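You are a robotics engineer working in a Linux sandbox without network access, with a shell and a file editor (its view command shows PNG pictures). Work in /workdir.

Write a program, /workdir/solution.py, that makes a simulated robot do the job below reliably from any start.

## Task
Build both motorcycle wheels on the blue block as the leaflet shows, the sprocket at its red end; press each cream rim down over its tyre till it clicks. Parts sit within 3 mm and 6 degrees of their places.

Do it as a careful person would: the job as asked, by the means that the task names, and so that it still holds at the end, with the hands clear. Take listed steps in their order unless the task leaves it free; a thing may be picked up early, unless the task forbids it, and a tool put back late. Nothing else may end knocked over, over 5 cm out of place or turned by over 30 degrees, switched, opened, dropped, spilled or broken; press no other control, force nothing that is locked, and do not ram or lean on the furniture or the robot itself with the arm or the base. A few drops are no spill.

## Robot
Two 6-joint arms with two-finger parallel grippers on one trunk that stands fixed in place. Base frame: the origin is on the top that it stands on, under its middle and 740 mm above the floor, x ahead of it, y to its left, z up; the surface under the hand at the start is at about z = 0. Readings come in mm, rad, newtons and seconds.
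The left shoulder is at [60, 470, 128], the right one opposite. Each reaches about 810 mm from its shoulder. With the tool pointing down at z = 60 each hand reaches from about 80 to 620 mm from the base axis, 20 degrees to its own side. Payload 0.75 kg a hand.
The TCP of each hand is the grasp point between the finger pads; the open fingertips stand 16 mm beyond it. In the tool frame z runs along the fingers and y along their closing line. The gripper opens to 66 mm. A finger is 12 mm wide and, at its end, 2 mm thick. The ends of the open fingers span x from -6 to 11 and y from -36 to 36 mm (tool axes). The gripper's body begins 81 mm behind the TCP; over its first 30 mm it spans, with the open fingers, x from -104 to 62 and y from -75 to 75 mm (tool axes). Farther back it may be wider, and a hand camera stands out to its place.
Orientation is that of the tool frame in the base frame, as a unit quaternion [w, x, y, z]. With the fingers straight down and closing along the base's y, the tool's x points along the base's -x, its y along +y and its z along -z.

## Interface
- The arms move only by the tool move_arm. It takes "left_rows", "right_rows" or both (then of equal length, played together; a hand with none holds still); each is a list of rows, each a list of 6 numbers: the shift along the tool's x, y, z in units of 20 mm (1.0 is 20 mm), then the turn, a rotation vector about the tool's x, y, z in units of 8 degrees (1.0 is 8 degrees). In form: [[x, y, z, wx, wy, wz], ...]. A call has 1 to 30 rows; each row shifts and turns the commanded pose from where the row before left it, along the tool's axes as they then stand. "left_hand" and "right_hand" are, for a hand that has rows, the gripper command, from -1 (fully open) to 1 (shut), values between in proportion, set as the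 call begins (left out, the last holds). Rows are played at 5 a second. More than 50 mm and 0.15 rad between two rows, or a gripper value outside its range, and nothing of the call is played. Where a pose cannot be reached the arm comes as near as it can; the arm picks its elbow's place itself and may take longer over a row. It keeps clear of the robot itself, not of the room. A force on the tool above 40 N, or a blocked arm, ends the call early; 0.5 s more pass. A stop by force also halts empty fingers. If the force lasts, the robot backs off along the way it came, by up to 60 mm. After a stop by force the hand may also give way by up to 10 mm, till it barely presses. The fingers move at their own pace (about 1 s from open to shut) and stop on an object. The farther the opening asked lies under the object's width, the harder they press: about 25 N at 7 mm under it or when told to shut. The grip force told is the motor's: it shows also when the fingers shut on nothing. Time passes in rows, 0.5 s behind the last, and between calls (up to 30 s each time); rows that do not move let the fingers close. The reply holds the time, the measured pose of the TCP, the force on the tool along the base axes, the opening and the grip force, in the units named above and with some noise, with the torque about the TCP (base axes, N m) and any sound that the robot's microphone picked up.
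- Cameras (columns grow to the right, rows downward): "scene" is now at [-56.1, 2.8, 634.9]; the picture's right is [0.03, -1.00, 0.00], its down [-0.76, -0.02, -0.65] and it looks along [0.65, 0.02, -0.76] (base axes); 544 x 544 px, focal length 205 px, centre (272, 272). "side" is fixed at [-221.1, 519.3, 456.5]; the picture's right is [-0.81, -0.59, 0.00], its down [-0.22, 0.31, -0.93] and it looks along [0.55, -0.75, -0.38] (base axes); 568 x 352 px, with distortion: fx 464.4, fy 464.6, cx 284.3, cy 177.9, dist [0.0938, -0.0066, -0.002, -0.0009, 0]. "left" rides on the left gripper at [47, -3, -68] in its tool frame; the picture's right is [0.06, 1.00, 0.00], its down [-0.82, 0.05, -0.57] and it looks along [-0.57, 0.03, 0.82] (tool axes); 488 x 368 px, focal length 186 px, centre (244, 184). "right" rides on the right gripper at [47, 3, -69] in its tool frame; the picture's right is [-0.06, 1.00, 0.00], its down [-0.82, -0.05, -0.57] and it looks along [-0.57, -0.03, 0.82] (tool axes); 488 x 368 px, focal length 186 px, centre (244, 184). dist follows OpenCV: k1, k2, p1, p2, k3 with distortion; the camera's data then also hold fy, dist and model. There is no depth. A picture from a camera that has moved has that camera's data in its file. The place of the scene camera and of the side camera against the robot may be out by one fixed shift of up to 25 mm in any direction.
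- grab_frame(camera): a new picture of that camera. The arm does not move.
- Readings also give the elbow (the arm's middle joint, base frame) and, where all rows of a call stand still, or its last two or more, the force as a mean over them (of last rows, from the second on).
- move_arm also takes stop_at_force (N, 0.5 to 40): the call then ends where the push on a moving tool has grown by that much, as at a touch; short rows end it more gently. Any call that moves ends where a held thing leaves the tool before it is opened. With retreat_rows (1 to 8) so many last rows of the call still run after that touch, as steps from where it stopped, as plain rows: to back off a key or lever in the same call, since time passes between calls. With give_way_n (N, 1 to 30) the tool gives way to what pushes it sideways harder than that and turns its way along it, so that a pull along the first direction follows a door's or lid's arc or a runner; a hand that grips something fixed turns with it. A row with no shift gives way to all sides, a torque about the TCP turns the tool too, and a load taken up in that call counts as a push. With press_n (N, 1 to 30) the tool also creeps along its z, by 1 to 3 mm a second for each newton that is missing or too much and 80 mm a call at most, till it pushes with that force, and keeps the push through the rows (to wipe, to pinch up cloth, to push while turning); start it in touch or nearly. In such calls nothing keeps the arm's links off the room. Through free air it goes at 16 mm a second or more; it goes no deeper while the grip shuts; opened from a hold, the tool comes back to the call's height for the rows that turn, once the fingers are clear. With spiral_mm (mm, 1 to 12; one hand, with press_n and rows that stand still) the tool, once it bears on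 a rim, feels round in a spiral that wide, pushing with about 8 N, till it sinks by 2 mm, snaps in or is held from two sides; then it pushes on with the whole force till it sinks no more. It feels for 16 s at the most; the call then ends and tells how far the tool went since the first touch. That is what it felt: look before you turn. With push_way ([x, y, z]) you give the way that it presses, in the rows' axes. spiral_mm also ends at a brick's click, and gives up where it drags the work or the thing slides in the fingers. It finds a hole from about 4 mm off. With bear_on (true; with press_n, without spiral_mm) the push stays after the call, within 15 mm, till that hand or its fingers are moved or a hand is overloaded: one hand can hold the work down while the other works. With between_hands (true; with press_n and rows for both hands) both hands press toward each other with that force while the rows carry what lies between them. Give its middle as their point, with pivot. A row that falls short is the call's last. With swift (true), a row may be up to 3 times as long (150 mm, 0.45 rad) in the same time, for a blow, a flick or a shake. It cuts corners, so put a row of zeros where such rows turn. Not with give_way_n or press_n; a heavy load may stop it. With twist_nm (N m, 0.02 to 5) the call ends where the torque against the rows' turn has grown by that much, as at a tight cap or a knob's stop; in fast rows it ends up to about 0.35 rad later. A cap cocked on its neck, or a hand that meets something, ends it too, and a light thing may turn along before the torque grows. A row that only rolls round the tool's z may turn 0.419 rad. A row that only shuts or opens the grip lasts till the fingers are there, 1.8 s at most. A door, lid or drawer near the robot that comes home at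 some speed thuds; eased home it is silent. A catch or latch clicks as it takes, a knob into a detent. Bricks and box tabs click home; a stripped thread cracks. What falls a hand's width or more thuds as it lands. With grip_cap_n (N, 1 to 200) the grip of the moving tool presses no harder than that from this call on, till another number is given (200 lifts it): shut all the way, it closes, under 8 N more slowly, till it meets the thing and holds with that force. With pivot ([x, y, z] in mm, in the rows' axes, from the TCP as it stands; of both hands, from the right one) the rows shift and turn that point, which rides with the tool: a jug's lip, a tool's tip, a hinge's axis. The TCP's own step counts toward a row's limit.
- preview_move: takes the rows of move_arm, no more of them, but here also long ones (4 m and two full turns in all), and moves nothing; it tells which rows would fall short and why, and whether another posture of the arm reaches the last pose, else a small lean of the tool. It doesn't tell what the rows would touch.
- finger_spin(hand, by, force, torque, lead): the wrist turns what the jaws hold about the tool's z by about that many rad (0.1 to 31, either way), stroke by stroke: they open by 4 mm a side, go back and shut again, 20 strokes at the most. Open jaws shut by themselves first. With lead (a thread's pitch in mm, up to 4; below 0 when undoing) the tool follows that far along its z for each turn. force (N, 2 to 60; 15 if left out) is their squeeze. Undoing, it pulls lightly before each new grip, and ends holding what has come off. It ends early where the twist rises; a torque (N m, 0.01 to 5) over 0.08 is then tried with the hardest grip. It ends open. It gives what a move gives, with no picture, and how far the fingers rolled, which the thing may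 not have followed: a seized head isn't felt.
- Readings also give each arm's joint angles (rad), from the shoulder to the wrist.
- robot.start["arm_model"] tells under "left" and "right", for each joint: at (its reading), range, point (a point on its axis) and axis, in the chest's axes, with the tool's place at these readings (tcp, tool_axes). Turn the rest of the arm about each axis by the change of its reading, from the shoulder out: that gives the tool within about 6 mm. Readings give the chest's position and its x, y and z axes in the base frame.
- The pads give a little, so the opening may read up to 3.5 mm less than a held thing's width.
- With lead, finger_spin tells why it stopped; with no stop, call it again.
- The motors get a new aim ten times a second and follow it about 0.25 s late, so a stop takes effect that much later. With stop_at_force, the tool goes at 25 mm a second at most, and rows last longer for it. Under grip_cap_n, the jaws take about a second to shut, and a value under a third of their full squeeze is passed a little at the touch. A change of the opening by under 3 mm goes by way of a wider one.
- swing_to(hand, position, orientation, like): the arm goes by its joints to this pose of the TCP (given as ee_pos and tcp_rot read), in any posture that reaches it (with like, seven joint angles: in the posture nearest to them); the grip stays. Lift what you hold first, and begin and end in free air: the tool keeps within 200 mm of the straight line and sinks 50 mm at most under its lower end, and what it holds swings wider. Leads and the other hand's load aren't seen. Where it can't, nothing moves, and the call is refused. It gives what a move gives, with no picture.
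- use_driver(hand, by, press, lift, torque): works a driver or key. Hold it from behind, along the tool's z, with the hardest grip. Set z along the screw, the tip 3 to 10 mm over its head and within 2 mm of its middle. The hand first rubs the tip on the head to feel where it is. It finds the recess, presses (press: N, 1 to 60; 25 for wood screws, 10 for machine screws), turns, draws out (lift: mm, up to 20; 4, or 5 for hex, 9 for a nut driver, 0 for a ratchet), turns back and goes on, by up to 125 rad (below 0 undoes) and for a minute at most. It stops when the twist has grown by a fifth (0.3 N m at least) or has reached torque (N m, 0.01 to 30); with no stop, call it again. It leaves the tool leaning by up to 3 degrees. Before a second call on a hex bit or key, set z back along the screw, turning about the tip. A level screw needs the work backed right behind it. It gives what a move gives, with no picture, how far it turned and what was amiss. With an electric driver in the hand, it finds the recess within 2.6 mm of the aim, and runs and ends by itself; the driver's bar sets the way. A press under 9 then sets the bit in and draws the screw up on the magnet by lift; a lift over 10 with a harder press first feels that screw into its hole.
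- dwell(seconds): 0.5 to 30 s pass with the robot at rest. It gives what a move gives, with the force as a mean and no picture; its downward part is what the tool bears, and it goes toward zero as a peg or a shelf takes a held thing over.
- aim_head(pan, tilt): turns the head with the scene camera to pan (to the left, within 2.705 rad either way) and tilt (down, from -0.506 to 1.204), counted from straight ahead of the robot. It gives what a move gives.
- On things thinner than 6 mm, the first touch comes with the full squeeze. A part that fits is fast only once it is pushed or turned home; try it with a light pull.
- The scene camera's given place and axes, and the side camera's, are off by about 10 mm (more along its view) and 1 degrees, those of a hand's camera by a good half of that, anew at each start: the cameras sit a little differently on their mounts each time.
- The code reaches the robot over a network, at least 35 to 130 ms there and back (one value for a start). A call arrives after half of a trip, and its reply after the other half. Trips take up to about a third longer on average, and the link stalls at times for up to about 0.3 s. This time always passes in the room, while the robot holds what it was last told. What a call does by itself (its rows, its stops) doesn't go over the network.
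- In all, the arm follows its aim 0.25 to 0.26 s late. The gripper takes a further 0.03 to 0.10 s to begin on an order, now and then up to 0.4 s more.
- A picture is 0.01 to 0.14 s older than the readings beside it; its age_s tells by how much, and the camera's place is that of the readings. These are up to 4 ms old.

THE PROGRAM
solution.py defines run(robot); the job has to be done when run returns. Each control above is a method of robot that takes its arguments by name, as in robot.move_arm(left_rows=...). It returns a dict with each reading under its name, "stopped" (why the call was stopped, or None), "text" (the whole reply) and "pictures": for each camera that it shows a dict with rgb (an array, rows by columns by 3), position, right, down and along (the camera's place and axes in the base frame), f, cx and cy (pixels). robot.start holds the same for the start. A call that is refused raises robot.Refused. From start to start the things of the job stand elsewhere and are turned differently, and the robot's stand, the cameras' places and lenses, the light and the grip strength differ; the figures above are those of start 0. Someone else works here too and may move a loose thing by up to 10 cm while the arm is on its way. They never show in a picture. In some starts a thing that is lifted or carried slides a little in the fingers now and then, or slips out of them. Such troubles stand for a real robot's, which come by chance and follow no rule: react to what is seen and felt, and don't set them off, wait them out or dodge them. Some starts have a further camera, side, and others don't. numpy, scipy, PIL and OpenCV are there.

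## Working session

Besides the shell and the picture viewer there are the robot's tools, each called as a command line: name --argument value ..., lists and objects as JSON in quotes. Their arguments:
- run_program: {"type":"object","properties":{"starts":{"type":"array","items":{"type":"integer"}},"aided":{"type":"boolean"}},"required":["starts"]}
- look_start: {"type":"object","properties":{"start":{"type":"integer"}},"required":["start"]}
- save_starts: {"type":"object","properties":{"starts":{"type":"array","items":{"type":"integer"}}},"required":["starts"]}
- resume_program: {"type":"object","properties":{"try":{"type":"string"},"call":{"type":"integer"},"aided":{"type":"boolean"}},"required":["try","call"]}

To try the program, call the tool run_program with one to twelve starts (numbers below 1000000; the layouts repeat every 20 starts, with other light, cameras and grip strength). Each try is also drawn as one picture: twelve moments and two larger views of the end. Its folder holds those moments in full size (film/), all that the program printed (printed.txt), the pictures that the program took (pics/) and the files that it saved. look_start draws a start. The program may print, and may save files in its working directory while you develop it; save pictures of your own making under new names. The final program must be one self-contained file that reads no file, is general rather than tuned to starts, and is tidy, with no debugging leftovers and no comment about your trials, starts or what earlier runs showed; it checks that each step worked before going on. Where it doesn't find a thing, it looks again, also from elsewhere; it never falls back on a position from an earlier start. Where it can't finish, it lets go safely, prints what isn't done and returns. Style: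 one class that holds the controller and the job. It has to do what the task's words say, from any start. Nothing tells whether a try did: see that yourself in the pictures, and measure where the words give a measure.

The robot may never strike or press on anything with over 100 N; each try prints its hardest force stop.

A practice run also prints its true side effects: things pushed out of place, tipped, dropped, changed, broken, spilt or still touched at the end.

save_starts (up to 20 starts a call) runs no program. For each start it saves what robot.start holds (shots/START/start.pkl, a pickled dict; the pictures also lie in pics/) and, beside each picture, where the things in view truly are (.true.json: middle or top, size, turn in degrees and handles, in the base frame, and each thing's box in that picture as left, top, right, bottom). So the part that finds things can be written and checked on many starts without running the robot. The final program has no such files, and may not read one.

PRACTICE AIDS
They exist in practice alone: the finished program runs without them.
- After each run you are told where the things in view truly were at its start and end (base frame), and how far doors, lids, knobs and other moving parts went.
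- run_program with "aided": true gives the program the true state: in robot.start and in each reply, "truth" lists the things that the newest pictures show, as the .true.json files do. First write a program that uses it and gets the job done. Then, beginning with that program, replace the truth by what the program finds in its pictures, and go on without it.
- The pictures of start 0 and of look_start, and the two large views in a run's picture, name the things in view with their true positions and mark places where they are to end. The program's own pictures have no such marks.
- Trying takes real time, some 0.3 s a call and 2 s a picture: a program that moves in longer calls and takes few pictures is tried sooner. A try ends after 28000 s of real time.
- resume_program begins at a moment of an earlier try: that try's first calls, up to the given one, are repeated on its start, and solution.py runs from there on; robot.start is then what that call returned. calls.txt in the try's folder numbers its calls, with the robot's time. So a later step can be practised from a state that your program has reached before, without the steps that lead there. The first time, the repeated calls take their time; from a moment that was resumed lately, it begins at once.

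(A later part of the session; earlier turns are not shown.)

```bash
cd /workdir && cat src/p3_parts.py src/p3b_room.py
```

```text
# ---------------------------------------------------------------------------------- the parts

# A part's frame lies in the middle of its underside. Its edges are loops: a convex section as a
# list of (radius, height), and whether the body lies within (1) or around (-1) the loop.
# "outline" parts it from the background; "steps" show only on the side that faces the camera.
# "face" is a circle on its top, with the range of its lightness and blueness against the mat.
# "rough" is how far teeth or tread stand out of the outline.
SHAPES = {
    "drum": Record(radius=11.8, rough=0, hole=0, height=9.0, face=(7.5, 9), light=(-0.6, 2), blue=(0.05, 0.3),
                   outline=[([(11.6, 0.3), (11.9, 8.4)], 1)], details=[([(3.5, 9)], -1)], steps=[]),
    "sprocket": Record(radius=15.0, rough=0.7, hole=0, height=8.7, face=(6.5, 8.7), light=(-1.7, 0.3), blue=(0.05, 0.25),
                       outline=[([(14.3, 0.4), (14.4, 1.7), (9.8, 8.8)], 1)], details=[([(2.9, 8.7)], -1)],
                       steps=[([(9.85, 8.5)], 1), ([(10.05, 2.05)], 1)]),
    "core": Record(radius=23.6, rough=0, hole=16, height=10.6, face=(19.3, 10.5), light=(-0.9, 0.9), blue=(0.125, 0.3),
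                   outline=[([(23.6, 1.4), (20.6, 10.3)], 1), ([(17.7, 10.6)], -1)],
                   details=[([(6.25, 10.6)], 1), ([(2.65, 10.7)], -1)], steps=[([(21, 9.25)], 1)]),
    "tyre": Record(radius=31.0, rough=0, hole=21, height=12.4, face=(25.5, 12.4), light=(-3, -0.1), blue=(0.05, 0.35),
                   outline=[([(28.05, 0.45), (30.35, 3.2), (31, 6.5), (30.1, 9.7), (28, 11.7)], 1),
                            ([(21.5, 0.2), (21.5, 12.4)], -1)], details=[], steps=[]),
    "rim": Record(radius=23.8, rough=0, hole=16, height=13.4, face=(20.7, 5.1), light=(-0.6, 2), blue=(0, 0.135),
                  outline=[([(23.8, 5.15)], 1), ([(17.65, 5.1)], -1)],
                  details=[([(6.25, 13.4)], 1), ([(2.65, 13.45)], -1)], steps=[])}
LOOSE, NEAR = [8, 8, 8, 0.3, 0.3, 0.3], [2, 2, 2, 0.05, 0.05, 0.05]  # how far a fit may shift and turn a part


def round_outline(eye, section, side, facing_only=False):
    """The outer (side 1) or inner (-1) outline of a body turned from a convex section: points and radial directions."""
    section = np.array(section, float)
    radial = circle(int(10 + 2.5 * section[0, 0]))
    sight = eye - radial * section[0, 0] - UP * section[0, 1]
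    facing = side * np.c_[sight[:, 2], -(sight * radial).sum(1)]
    if facing_only:
        shows = -facing[:, 1] > 0.2 * facing[:, 0]
        radial, facing = radial[shows], facing[shows]
    chosen = section[(facing @ section.T).argmax(1)]
    return radial * chosen[:, :1] + UP * chosen[:, 1:], radial


def round_edges(view, pose, section, side, facing_only=False):
    points, radial = round_outline(apply(inverse(pose), view.camera[:3, 3]), section, side, facing_only)
    return picture_edges(view, pose, points, np.cross(UP, radial), side * radial)


def part_edges(view, pose, kind, reach=0):
    """The loops that are worth looking for when they may be that many pixels off."""
    shape = SHAPES[kind]
    loops = shape.outline + shape.details + [(*loop, True) for loop in shape.steps]
    if reach >= 3:
        loops = shape.outline[:1] if reach > 4 and shape.details else shape.outline
    return [round_edges(view, pose, *loop) for loop in loops]


def edge_finder(kind):
    """From afar only changes of colour count as a part's edges; from near, any sharp change does."""
    def finder(view, pose, reach):
        outside, found = view.masks["any" if reach < 3 else "ground"], []
        slack = max(0, SHAPES[kind].rough * view.focal / nearness(view, pose) - 0.5)
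        for edges in part_edges(view, pose, kind, reach):
            found.append(find_steps(view, edges, view.masks["part"], outside, reach + slack, max(0.6, reach / 4) + slack))
            slack = 0
        return np.vstack(found)
    return finder


def agreement(view, pose, kind):
    """The share of a part's visible edges that are found in place, and the share that is visible."""
    seen = np.concatenate([edges.seen for edges in part_edges(view, pose, kind)])
    return len(edge_finder(kind)(view, pose, 0.9)) / max(seen.sum(), 1), seen.mean()


def score_of(views, pose, kind):
    shares = np.array([agreement(view, pose, kind) for view in views])
    return shares[:, 0] @ shares[:, 1] / max(shares[:, 1].sum(), 0.6)


def middle(pose):
    return apply(pose, UP * 6)


def nearness(view, pose):
    return np.linalg.norm(view.camera[:3, 3] - pose[:3, 3])


def aside(view, pose, place):
    """How far a place is from the line of sight to a part."""
    return np.linalg.norm(np.cross(unit(middle(pose) - view.camera[:3, 3]), place - middle(pose)))


def fit_part(views, kind, expected, spread, reaches=(8, 5, 3, 2.5, 1.5, 1.5), start=None):
    finder = edge_finder(kind)
    return fit_pose(views, expected, middle(expected), spread, [(finder, reach) for reach in reaches], start).pose


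def ground_at(place):
    return MAT_Z if (np.abs(place[:2]) < BOARD_HALF).all() else 0.0


def has_colour(view, pose, kind):
    """Whether the view has the part's colour on its face."""
    shape = SHAPES[kind]
    pixels = project(view, apply(pose, circle(24) * shape.face[0] + UP * shape.face[1]))
    pixels = pixels[sample(view.free, pixels) > 0.9]
    if len(pixels) < 10:
        return False
    light, blue = np.median(sample(view.light, pixels)), np.median(sample(view.blue, pixels))
    return (shape.light[0] < light < shape.light[1] and shape.blue[0] < blue - 0.06 * light < shape.blue[1]
            and sample(view.masks["part"], pixels).mean() > (0.65 if shape.hole else 0.85))


def stands_out(view, pose, kind):
    """Whether the view shows the part from above, with another colour around it."""
    edges, large = round_edges(view, pose, *SHAPES[kind].outline[0]), SHAPES[kind].hole
    around = sample(view.masks["ground"], edges.pixels + edges.normals * (2 + 2 * edges.scale[:, None]))
    return (edges.seen.mean() >= (0.5 if large else 0.8) and around.mean() > (0.5 if large else 0.75)
            and unit(view.camera[:3, 3] - pose[:3, 3]) @ pose[:3, 2] > (0.45 if large else 0.6))


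def best_fit(views, kind, place):
    """Fits a part that is seen toward that place, from several tilts. Gives its pose and its score."""
    sight = place - views[0].camera[:3, 3]
    best, ground = (None, -1.0), ground_at(place)
    for lean in [np.zeros(3), *circle(6) * 0.33]:
        centre = place + sight * (ground + (11 if lean.any() else 6) - place[2]) / sight[2]
        start = make_pose(centre, rot(lean)) @ make_pose(-UP * 6)
        pose = fit_part(views, kind, make_pose(centre - UP * 6), LOOSE, start=start)
        score = score_of(views, pose, kind)
        if score > best[1] + 0.01 and tilt_of(pose) < 42 and -4 < middle(pose)[2] < 65:
            best = (pose, score)
        if best[1] > 0.95:
            break
    return best


def make_part(kind, pose, score, view):
    return Record(name=object(), kind=kind, pose=pose, score=score, views=[view], failures=[])


def find_parts(view):
    """The parts that a view shows, each with its kind, pose and score."""
    step, found = 2.0, []
    grid = plane_points(np.arange(-350, 230, step), np.arange(-460, 460, step), 17)
    pixels, sight = project(view, grid), view.camera[:3, 3] - grid
    seen = sample(view.free, pixels) * (unit(sight)[..., 2] > 0.55) * (sight @ view.camera[:3, 2] < -20)
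    coloured = sample(view.masks["part"], pixels) * seen
    radii = np.linalg.norm(plane_points(np.arange(-22, 23) * step, np.arange(-22, 23) * step, 0), axis=2)

    def share(zone):
        total, visible = (cv2.filter2D(image, -1, zone / zone.sum()) for image in (coloured, seen))
        return total / np.maximum(visible, 0.5)

    for kind, shape in SHAPES.items():
        score = share((radii > shape.hole) & (radii < shape.radius + 1)) - share(np.abs(radii - shape.radius - 8) < 4)
        if shape.hole:
            score -= 0.4 * share((radii < shape.hole - 3) & (radii > 7))
        score = cv2.GaussianBlur(score, (0, 0), 1)
        for place in grid[(score == ndimage.maximum_filter(score, 11)) & (score > (0.22 if shape.hole else 0.55))]:
            pose, worth = best_fit([view], kind, place)
            if worth > 0.62 and has_colour(view, pose, kind) and stands_out(view, pose, kind):
                found.append(make_part(kind, pose, worth, view))
    return distinct(found)


def slope_field(view):
    """The picture's slope with its angle doubled, so that its sign doesn't count. Steep slopes are of length 1."""
    down, right = np.gradient(cv2.GaussianBlur(np.log(view.rgb + 12), (0, 0), 0.8), axis=(0, 1))
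    field = np.dstack([(right ** 2 - down ** 2).sum(2), (2 * right * down).sum(2)])
    return cv2.GaussianBlur(field * (view.free / ((right ** 2 + down ** 2).sum(2) + 0.005))[..., None], (0, 0), 0.8)


def sweep(view, field, kind, centres, rotation):
    """For each centre, how well the edges and the colour suit a part that lies there turned like this."""
    shape, pose = SHAPES[kind], make_pose(centres.mean(0), rotation) @ make_pose(-UP * 6)
    eye = apply(inverse(pose), view.camera[:3, 3])
    loops = [np.stack(round_outline(eye, *loop), 1)[::1 + int(loop[0][0][0] / 7)] for loop in shape.outline + shape.details[:1]]
    points, radial = np.vstack(loops).transpose(1, 0, 2)
    along = unit(np.einsum("nij,nj->ni", pixel_rates(view, apply(pose, points)), np.cross(UP, radial) @ rotation.T))
    across = -np.c_[along[:, 0] ** 2 - along[:, 1] ** 2, 2 * along[:, 0] * along[:, 1]]
    face = circle(8) * shape.face[0] + UP * shape.face[1]
    edges, faces = (project(view, centres[:, None] + (model - UP * 6) @ rotation.T) for model in (points, face))
    return (sample(field, edges) * across).sum(2).mean(1) + 0.3 * sample(view.masks["part"], faces).mean(1)


def seek_parts(view, kind):
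    """Tries all heights and tilts, for parts of a kind that lie on or against other things."""
    leans = np.vstack([np.zeros(3), circle(6) * 0.3, circle(12) * 0.6, circle(16) * 0.9, circle(18) * 1.2])
    field, ticks, guesses, shape = slope_field(view), np.arange(-14, 15, 2.5), [], SHAPES[kind]
    for x, y, _ in plane_points(np.arange(-330, 180, 30), np.arange(-450, 451, 30), 0).reshape(-1, 3):
        centres = np.vstack([plane_points(x + ticks, y + ticks, z).reshape(-1, 3) for z in range(8, 70, 7)])
        centres = centres[unit(view.camera[:3, 3] - centres)[:, 2] > 0.75]
        if len(centres):
            ring = project(view, centres[:, None] + circle(8) * 0.8 * shape.face[0])
            centres = centres[sample(view.masks["part"] * view.free, ring).mean(1) > 0.2]
        for rotation in map(rot, leans) if len(centres) else ():
            fitting = centres[centres[:, 2] > shape.radius * np.hypot(*rotation[:2, 2]) - 4]
            if len(fitting) and unit(view.camera[:3, 3] - fitting.mean(0)) @ rotation[:, 2] > 0.4:
                worth = sweep(view, field, kind, fitting, rotation)
                guesses.append((worth.max(), make_pose(fitting[worth.argmax()], rotation) @ make_pose(-UP * 6)))
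    tried, found = [], []
    for worth, start in sorted(guesses, key=lambda guess: -guess[0]):
        if worth > 0.5 and len(tried) < 40 and sum(aside(view, start, middle(other)) < 10 for other in tried) < 5:
            tried.append(start)
            pose = fit_part([view], kind, start, LOOSE, (2.9, 2.9, 2.5, 2, 1.5, 1.5))
            score = score_of([view], pose, kind)
            if score > 0.65 and has_colour(view, pose, kind):
                found.append(make_part(kind, pose, score, view))
    return found


def confirm(part, views):
    """Whether all the views that show the part's place, two at least, agree on it. It takes their pose."""
    views = [view for view in views if agreement(view, part.pose, part.kind)[1] > 0.6 and nearness(view, part.pose) < 280
             and unit(view.camera[:3, 3] - part.pose[:3, 3]) @ part.pose[:3, 2] > 0.35]
    if len(views) < 2:
        return False
    pose, score = joint_fit(views, part.kind, part.pose)
    if score < 0.72 or min(agreement(view, pose, part.kind)[0] for view in views) < 0.6:
        return False
    part.pose, part.score, part.views = pose, score, views
    return True


def distinct(parts):
    """Of parts that claim the same place, the best one."""
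    kept = []
    for part in sorted(parts, key=lambda part: -part.score - 0.01 * SHAPES[part.kind].radius):
        if all(aside(part.views[0], part.pose, middle(other.pose)) > 20 for other in kept):
            kept.append(part)
    return kept


def near_fit(view, kind, expected, spread):
    """The pose and score of a part that is about where it is expected."""
    poses = [fit_part([view], kind, expected, spread, reaches) for reaches in ((2.5, 2, 1.5, 1.5), (5, 3, 2.5, 1.5, 1.5))]
    return max(((pose, score_of([view], pose, kind)) for pose in poses), key=lambda fit: fit[1])


def joint_fit(views, kind, start):
    """The pose near the start that suits all the views, and its score."""
    pose = fit_part(views, kind, make_pose(middle(start) - UP * 6), LOOSE, (3, 2.5, 1.5, 1.5), start)
    return pose, score_of(views, pose, kind)


def with_view(part, view):
    return [old for old in part.views[-4:] if old.tracked and view.tracked] + [view]


def refine(part, view, seen):
    """Adds a view to what is known of a part; older views count only while they agree with it."""
    views, alone = with_view(part, view), score_of([view], seen, part.kind)
    pose, score = max((joint_fit(views, part.kind, start) for start in (seen, part.pose)), key=lambda fit: fit[1])
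    if min(score, score_of([view], pose, part.kind)) > 0.75 * alone and aside(view, seen, middle(pose)) < nearness(view, seen) / 130:
        part.pose, part.views = pose, views
    elif aside(view, seen, middle(part.pose)) > 5 or nearness(view, seen) < max(150, 0.8 * nearness(views[0], seen)):
        part.pose, part.views = seen, [view]
    part.score = max(part.score, alone)


def is_gone(part, view):
    """Whether the view shows the part's place well, and the part is not there."""
    sight = view.camera[:3, 3] - part.pose[:3, 3]
    return (np.linalg.norm(sight) < 280 and unit(sight)[2] > 0.7 and agreement(view, part.pose, part.kind)[1] > 0.9
            and near_fit(view, part.kind, part.pose, NEAR)[1] < 0.6 and best_fit([view], part.kind, middle(part.pose))[1] < 0.55)


# ---------------------------------------------------------------------------------- free room

POLE = make_pose([25, 0, 0], rot([0, -0.17, 0]))  # of the scene camera, in the base frame


def solid(pose, top, half=(0, 0), radius=0.0):
    """All that lies under a level rectangle, which is widened by the radius."""
    return Record(into=inverse(pose), top=top, half=half, radius=radius)


def part_solid(part):
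    return solid(part.pose, SHAPES[part.kind].height, radius=SHAPES[part.kind].radius)


def lowered(solids, depth):
    return [Record(**dict(vars(thing), top=thing.top - depth)) for thing in solids]


def gaps(points, solids):
    """Each point's distance from the nearest solid."""
    nearest = np.inf
    for thing in solids:
        local = apply(thing.into, points)
        aside = np.linalg.norm(np.maximum(np.abs(local[..., :2]) - thing.half, 0), axis=-1) - thing.radius
        nearest = np.minimum(nearest, np.maximum(aside, local[..., 2] - thing.top))
    return nearest


def passes_pole(chain, angles):
    """Whether the forearm is clear of the camera's pole."""
    elbow, wrist = joints_of(chain, angles)[2][[2, 4]]
    return gaps(np.linspace(elbow, wrist, 20), [solid(POLE, 700)]).min() > 62


@cache
def gripper_points(opening):
    """Points on the fingers, the camera and the gripper's body, and the room that each one needs."""
    points = []
    for back in (0, 3, 6, 10, 15, 21, 28, 36, 45, 55, 66, 80):
        for side in (1, -1):
            corners = finger_corners(opening, side, back)
            for share in np.linspace(0, 1, 2 + back // 20, endpoint=False):
                points.append(corners + share * (np.roll(corners, 1, axis=0) - corners))
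    points.append(plane_points(np.linspace(25, 75, 5), np.linspace(-25, 25, 5), -52).reshape(-1, 3))
    body = plane_points(np.linspace(-104, 62, 12), np.linspace(-75, 75, 11), -81)
    points += [body.reshape(-1, 3), np.vstack([body[0], body[-1], body[:, 0], body[:, -1]]) - UP * 40]
    points = np.vstack(points)
    return points, 1.0 + 0.08 * (TIP[2] - points[:, 2])


def room(tool, opening, solids):
    """How much more room than it needs the gripper has at that pose."""
    points, needed = gripper_points(opening)
    return (gaps(apply(tool, points), solids) - needed).min()
```

```bash
cd /workdir && cat src/p4_ctrl.py
```

```text
# ---------------------------------------------------------------------------------- the robot

class WheelBuilder:
    """Controls both arms and does the job."""

    def __init__(self, robot):
        self.robot = robot
        self.reading = robot.start
        self.block, self.block_doubt = make_pose([*BLOCK_AT, 0]), np.diag([0.3, 0.3, 0.003]) ** 2
        self.parts, self.setbacks = [], []
        self.stacks = {pin: [] for pin in PINS}
        self.clicks, self.clicked = 0, set()
        self.arms = {hand: self.make_arm(hand, 3 + 18 * i) for i, hand in enumerate(HANDS)}
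        # What the filter estimates: the board's x, y and heading in the base frame, then for each
        # arm its joints' offsets, their sag, an offset of the tool and offsets that hold only nearby.
        sag = [-0.0105, 0.005, 0.0105]
        self.state = np.r_[0, 0, 0, 2 * ([0] * 6 + sag + [0] * 9)]
        self.covariance = np.diag(np.r_[30, 30, 0.05, 2 * ([0.02] * 3 + [0.035] * 3 + [0.005] * 3
                                                           + [1.0] * 3 + [0] * 6)] ** 2)

    def make_arm(self, hand, first):
        model, chest = self.reading["arm_model"][hand], np.array(self.reading["chest position"])
        axes = Rotation.from_matrix(np.transpose(model["tool_axes"])).as_matrix()
        chain = Record(zero=np.array(model["at"])[JOINTS], limits=np.array(model["range"])[JOINTS],
                       points=np.array(model["point"])[JOINTS] + chest, axes=unit(np.array(model["axis"])[JOINTS]),
                       tool=make_pose(model["tcp"] + chest, axes))
        arm = Record(name=hand, side=HANDS[hand], chain=chain, first=first, mat_colour=None,
                     parked=False, load=None, held=None)
        self.read_angles(arm)
        arm.command = arm.angles
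        arm.mount = inverse(forward(chain, arm.angles)[0]) @ given_camera(self.reading["pictures"][hand])
        return arm

    # ------------------------------------------------------------------ where the hands are

    def read_angles(self, arm):
        """The motors' angles, made finer by the tool's reading."""
        angles = np.array(self.reading[arm.name + "_joint angles"])[JOINTS]
        w, x, y, z = self.reading[arm.name + "_tcp_rot"]
        read = make_pose(self.reading[arm.name + "_ee_pos"], Rotation.from_quat([x, y, z, w]).as_matrix())
        tool, jacobian = forward(arm.chain, angles)
        weights = 1 / np.array([0.05] * 3 + [7e-4] * 3)
        rows = np.vstack([jacobian * weights[:, None], np.eye(6) / 6e-4])
        arm.angles = angles + np.linalg.lstsq(rows, np.r_[difference(read, tool) * weights, [0] * 6], rcond=None)[0]

    def board_pose(self, state=None):
        return level_pose(*(self.state if state is None else state)[:3])

    def joint_errors(self, arm, angles, state):
        own = state[arm.first:arm.first + 18]
        errors = own[:6] + own[12:]
        errors[[1, 2, 4]] += own[6:9] * forward(arm.chain, angles)[1][2, [1, 2, 4]] / 500
        return errors

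    def tool_pose(self, arm, angles=None, state=None):
        """Where the tool truly is at these motor angles, in the board frame."""
        angles = arm.angles if angles is None else angles
        state = self.state if state is None else state
        tool = forward(arm.chain, angles + self.joint_errors(arm, angles, state))[0]
        return inverse(self.board_pose(state)) @ tool @ make_pose(state[arm.first + 9:arm.first + 12])

    def angles_for(self, arm, pose, near=None):
        """The motor angles that put the tool at a pose of the board frame, or None."""
        pose = self.board_pose() @ pose @ make_pose(-self.state[arm.first + 9:arm.first + 12])
        if np.linalg.norm((pose[:3, 3] - pose[:3, 2] * 180 - arm.chain.points[0])[:2]) > 640:
            return None
        angles = backward(arm.chain, pose, self.posture_for(arm, pose) if near is None else near)
        if angles is None:
            return None
        angles = angles - self.joint_errors(arm, angles - self.joint_errors(arm, angles, self.state), self.state)
        if near is None:
            angles[5] = (angles[5] + np.pi) % (2 * np.pi) - np.pi
        inside = (angles > arm.chain.limits[:, 0] + 0.08).all() and (angles < arm.chain.limits[:, 1] - 0.08).all()
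        return angles if inside and angles[2] > 0.25 and passes_pole(arm.chain, angles) else None

    def posture_for(self, arm, pose):
        """Rough joint angles, with the elbow up, from which a pose of the base frame is sought."""
        chain = arm.chain
        headings = [np.arctan2(*(p[:3, 3] - chain.points[0])[1::-1]) for p in (pose, chain.tool)]
        angles = np.array([chain.zero[0] + (headings[0] - headings[1]) * chain.axes[0, 2], 0.4, 1.4, 0, 1.3, 0])
        tool, jacobian = forward(chain, angles)
        angles[5] = difference(pose, tool)[3:] @ jacobian[3:, 5]
        return angles

    def tip(self, arm):
        return apply(self.tool_pose(arm), TIP)

    def distance(self, arm, place):
        """How far out from the arm's shoulder a place lies."""
        return np.linalg.norm((apply(self.board_pose(), place) - arm.chain.points[0])[:2])

    def width(self, arm):
        return self.reading[arm.name + "_grip_width"]

    # ------------------------------------------------------------------ moving

    def play(self, arm, path, rest=1, touching=False, **options):
        """Commands the joint angles of the path, row by row. False if the call was stopped.

        The command cannot be read, so it is inferred from how the joints follow it.
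        """
        before, previous, rows = arm.angles, forward(arm.chain, arm.command)[0], []
        for angles in path:
            pose = forward(arm.chain, angles)[0]
            rows += rows_between(previous, pose)
            previous = pose
        rows += [[0.0] * 6] * rest
        for first in range(0, len(rows), 30):
            self.reading = self.robot.move_arm(**{arm.name + "_rows": rows[first:first + 30]}, **options)
            self.clicks += any(sound in str(self.reading.get("heard")) for sound in ("snap", "click"))
            if self.reading["stopped"]:
                break
        for other in self.arms.values():
            self.read_angles(other)
        arm.parked = False
        if self.reading["stopped"]:
            arm.command = arm.angles
            return False
        lead, moved = (path[-1] if len(path) else arm.command) - arm.angles, arm.angles - before
        if not touching:
            likely = np.where(np.abs(moved) > 0.0012 + 0.06 * PLAY, np.sign(moved) * PLAY,
                              np.clip(lead, -PLAY - SCATTER, PLAY + SCATTER))
            lead += (likely - lead) * (1.0 if np.abs(likely - lead).max() > 0.03 else 0.65)
        arm.command = arm.angles + lead
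        return True

    def route(self, arm, pose, speed=30.0, begin=None):
        """The joint angles along a straight line to the pose, or None if it is out of reach."""
        goal = self.angles_for(arm, pose)
        if goal is None:
            return None
        begin = arm.angles if begin is None else begin
        start, path = self.tool_pose(arm, begin), []
        count = int(max(np.linalg.norm(pose[:3, 3] - start[:3, 3]) / speed, np.abs(goal - begin).sum() / 0.2,
                        np.abs(goal - begin).max() / 0.11, np.linalg.norm(difference(pose, start)[3:]) / 0.11)) + 1
        for share in np.arange(1, count + 1) / count:
            angles = begin + (goal - begin) * share
            on_line = make_pose(start[:3, 3] + (pose[:3, 3] - start[:3, 3]) * share, self.tool_pose(arm, angles)[:3, :3])
            straight = self.angles_for(arm, on_line, angles)
            path.append(angles if straight is None else straight)

    def follow(self, arm, path):
        """Moves through the joint angles, each joint led by its dead band. False if it was stopped."""
        if path is None:
            return False
        ways = np.clip(np.diff(path, axis=0, prepend=[arm.angles]) / 0.002, -1, 1)
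        path = path + ways * PLAY * 0.9
        if np.abs(path[0] - arm.command).max() > 0.03:
            path = np.vstack([arm.angles + ways[0] * PLAY * 0.9, path])
        return self.play(arm, path, rest=2)

    def travel(self, arm, pose, speed=30.0):
        return self.follow(arm, self.route(arm, pose, speed))

    def jacobian(self, arm, point):
        """How a point of the tool frame moves with the joints, in the board frame."""
        jacobian = np.kron(np.eye(2), self.board_pose()[:3, :3].T) @ forward(arm.chain, arm.angles)[1]
        jacobian[:3] += np.cross(jacobian[3:].T, self.tool_pose(arm)[:3, :3] @ point).T
        return jacobian

    def nudge(self, arm, pose, point=TIP, push=None):
        """One small step that brings a point of the tool frame to where it is in the pose.

        Joints that would add more scatter than they gain are left alone. With push, the point
        also bears down with so many newtons.
        """
        jacobian, weights = self.jacobian(arm, point), np.array([1, 1, 0.5, 30, 30, 15])
        rows, error = jacobian * weights[:, None], self.miss(arm, pose, point) * weights
        lead = np.clip(arm.command - arm.angles, -PLAY, PLAY)
        best = (np.inf, None)
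        for choice in range(64):
            used = (choice >> np.arange(6)) & 1 > 0
            step = np.zeros(6)
            step[used] = np.linalg.solve(rows[:, used].T @ rows[:, used] + 100 * np.eye(used.sum()), rows[:, used].T @ error)
            crossing = np.abs(np.sign(step) * PLAY - lead) * used
            doubt = np.linalg.norm(rows, axis=0) * (0.07 * crossing + 0.45 * SCATTER * used + 0.06 * np.abs(step))
            cost = np.sum((error - rows @ step) ** 2) + np.sum(doubt ** 2)
            if cost < best[0]:
                best = (cost, step)
        step = best[1]
        lead = np.where(step != 0, np.sign(step) * PLAY, 0.7 * lead) - (push or 0) * jacobian[2] / STIFFNESS
        return self.play(arm, [arm.angles + step + lead], touching=push is not None)

    def miss(self, arm, pose, point=TIP):
        return difference(pose @ make_pose(point), self.tool_pose(arm) @ make_pose(point))

    def settle(self, arm, pose, within, point=TIP, height=1.2, tries=12):
        """Nudges until the point is that near to its place sideways and in height."""
        for count in range(tries):
            miss, patience = self.miss(arm, pose, point), 1 + max(0, count - 4) * 0.1
            if max(np.hypot(*miss[:2]) / within, abs(miss[2]) / height, np.linalg.norm(miss[3:]) / 0.03) < patience:
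                return True
            if not self.nudge(arm, pose, point):
                return False
        return np.linalg.norm(self.miss(arm, pose, point)[:3]) < 2 * (within + height)

    def lower(self, arm, pose, point, force):
        """Feels its way down to the pose with at most that force. Gives the height that is left."""
        push = 0.0
        for _ in range(30):
            left = -self.miss(arm, pose, point)[2]
            if left < 0.6 or push > force:
                break
            step = min(left, 2.5)
            if not self.nudge(arm, shifted(pose, UP * (left - step)), point, push):
                break
            gain = left + self.miss(arm, pose, point)[2]
            push = max(0.0, push + (force / 4 if gain < 0.3 * step else 0.4 * (step - gain) - 0.3))
        return -self.miss(arm, pose, point)[2]

    def set_opening(self, arm, opening, rows=6):
        """Moves the fingers while the joints are at ease, so that the tool does not creep."""
        grip = {arm.name + "_hand": float(np.clip(1 - 2 * opening / OPEN, -1, 1))}
        self.play(arm, [arm.angles], rest=rows - 1, touching=True, **grip)

    def rise(self, arm, height=TRAVEL_Z):
        lack = height - self.tip(arm)[2]
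        return lack < 4 or self.travel(arm, shifted(self.tool_pose(arm), UP * lack))

    def go_over(self, arm, pose):
        """Goes to a pose at the height of travel or over it, round what stands tall in the way."""
        if not self.rise(arm):
            return False
        pose = raised(pose, TRAVEL_Z)
        path, tall = self.route(arm, pose), self.tall_things()
        if path is not None and min(room(self.tool_pose(arm, angles), OPEN, tall) for angles in path) < -3:
            middle_way = apply(inverse(self.board_pose()), [230, arm.side * 170, TRAVEL_Z + 15])
            if not all(self.travel(arm, tool_at(middle_way, turned[:3, :3])) for turned in (self.tool_pose(arm), pose)):
                return False
            path = self.route(arm, pose)
        return self.follow(arm, path)

    def park(self, arm):
        if not arm.parked:
            self.go_over(arm, inverse(self.board_pose()) @ tool_at([250, arm.side * 400, 210], pointing_down(0)))
            arm.parked = True

    def take_over(self, arm):
        """Clears the other arm out of this one's way."""
        for other in self.arms.values():
            if other is not arm:
                self.park(other)

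    # ------------------------------------------------------------------ looking

    def find_board(self):
        """Finds the board roughly with the scene camera."""
        for aim in (None, (0.0, 1.0), (0.5, 0.9), (-0.5, 0.9)):
            if aim:
                self.robot.aim_head(pan=aim[0], tilt=aim[1])
            picture = self.robot.grab_frame(camera="scene")["pictures"]["scene"]
            place = locate_box(make_view(picture, given_camera(picture)), "mat", BOARD_HALF, MAT_Z, range(-30, 31, 2))
            if place is not None:
                self.state[:3] = place
                self.forget(slice(0, 3), [25, 25, 0.04])
                return True
        return False

    def forget(self, states, spread):
        self.covariance[states, :] = self.covariance[:, states] = 0
        self.covariance[states, states] = np.diag(np.square(spread))

    def calibrate_camera(self, arm, pictures):
        """Finds how the camera sits on the hand from the open fingers, which all pictures share."""
        brightest = dict(pictures[0], rgb=np.max([picture["rgb"] for picture in pictures], axis=0))
        view = make_view(brightest, arm.mount, make_view(pictures[0], arm.mount).mat_colour)
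        pose, matched = max((fit_fingers(view, level) for level in (-0.5, -0.8, -0.2)), key=lambda fit: fit[1])
        if matched < 50:
            return False
        arm.mount = inverse(pose) @ arm.mount
        return True

    def look(self, arm, loaded=False):
        return self.place_view(arm, self.robot.grab_frame(camera=arm.name)["pictures"][arm.name], arm.angles, loaded)

    def place_view(self, arm, picture, angles, loaded=False):
        """Places a hand's picture against the board and learns the arm's errors from it."""
        def camera(state):
            return self.tool_pose(arm, angles, state) @ arm.mount

        nearby = slice(arm.first + 12, arm.first + 18)
        self.forget(nearby, np.array([1.5, 1.5, 2, 5, 3, 2]) * (4e-3 if loaded else 1e-3))
        self.covariance[:3, :3] += np.diag([0.5, 0.5, 0.002]) ** 2
        expected = camera(self.state)
        view = make_view(picture, expected, arm.mat_colour)
        arm.mat_colour = view.mat_colour
        mask_fingers(view, expected @ inverse(arm.mount), self.width(arm))
        rates = np.zeros((6, len(self.state)))
        for i in (0, 1, 2, *range(arm.first, arm.first + 18)):
            rates[:, i] = difference(camera(self.state + 1e-4 * np.eye(len(self.state))[i]), expected) / 1e-4
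        spread = rates @ self.covariance @ rates.T
        lost = np.trace(spread[:3, :3]) > (100 if loaded else 25)
        fit = fit_board(view, self.block, spread + np.diag([3] * 3 + [0.01] * 3) ** 2, lost)
        view.tracked = fit is not None
        if view.tracked:
            seen, before = inverse(fit.pose) @ expected, self.state.copy()
            before[nearby] = 0
            gain = self.covariance @ rates.T @ np.linalg.inv(spread + np.linalg.inv(fit.information + 1e-6 * np.eye(6)))
            for _ in range(3):
                self.state = before + gain @ (difference(seen, camera(self.state)) + rates @ (self.state - before))
            self.covariance -= gain @ rates @ self.covariance
            self.covariance = (self.covariance + self.covariance.T) / 2
        view.camera = camera(self.state)
        view.tool = view.camera @ inverse(arm.mount)
        if view.tracked:
            self.track_block(view)
        return view

    def track_block(self, view):
        """Follows the block, which lies loose on the mat."""
        def fit_from(pose):
            fit = fit_pose([view], pose, pose[:3, 3], [4, 4, 0.01, 1e-4, 1e-4, 0.05],
                           [(find_block_edges, reach) for reach in (12, 6, 3, 1.5, 1.5)])
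            return fit, (np.abs(fit.errors) < 0.8).sum() * covers_block(view, fit.pose)

        free, (fit, matched) = [0, 1, 5], fit_from(self.block)
        if matched < 28 and not covers_block(view, self.block):
            heading = np.degrees(rotvec(self.block[:3, :3])[2])
            place = locate_box(view, "block", BLOCK_HALF, BLOCK_Z - 4, heading + np.arange(-60, 61, 5))
            if place is not None:
                fit, matched = fit_from(level_pose(*place))
        change = difference(fit.pose, self.block)[free]
        noise = 4 * np.linalg.inv(fit.information[np.ix_(free, free)] + np.diag([0.01, 0.01, 10])) + np.diag([0.4, 0.4, 0.004]) ** 2
        moved = change @ np.linalg.solve(self.block_doubt + noise, change) > 14
        if matched < (60 if moved else 28):
            return
        if moved:
            self.block_doubt = self.block_doubt + 9 * np.outer(change, change) + np.diag([1, 1, 0.01]) ** 2
        gain = self.block_doubt @ np.linalg.inv(self.block_doubt + noise)
        x, y, turn = gain @ change
        self.block = make_pose(self.block[:3, 3] + [x, y, 0], rot([0, 0, turn]) @ self.block[:3, :3])
        self.block_doubt = self.block_doubt - gain @ self.block_doubt

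    def survey_poses(self, arm, places, height=175):
        """Poses from which a hand's camera sees what lies around these places of its side."""
        shoulder = apply(inverse(self.board_pose()), arm.chain.points[0])
        for x, y in places:
            pose = tool_at([x, arm.side * y, height], rot([0, 0.17, 0]) @ pointing_down(0))
            for _ in range(10):
                angles = self.angles_for(arm, pose)
                if angles is not None and angles[2] > 0.5:
                    if room(pose, OPEN, self.tall_things()) > 0:
                        yield pose
                    break
                pose = shifted(pose, unit(shoulder - pose[:3, 3]) * 15)

    def first_survey(self, arm):
        """Takes the pictures that calibrate the arm and returns them as views."""
        self.set_opening(arm, OPEN, 2)
        shots = []
        for pose in self.survey_poses(arm, SURVEY):
            if self.go_over(arm, pose):
                shots.append((self.robot.grab_frame(camera=arm.name)["pictures"][arm.name], arm.angles))
        if not shots or not self.calibrate_camera(arm, [picture for picture, _ in shots]):
            return []
        return [self.place_view(arm, *shot) for shot in shots]
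```

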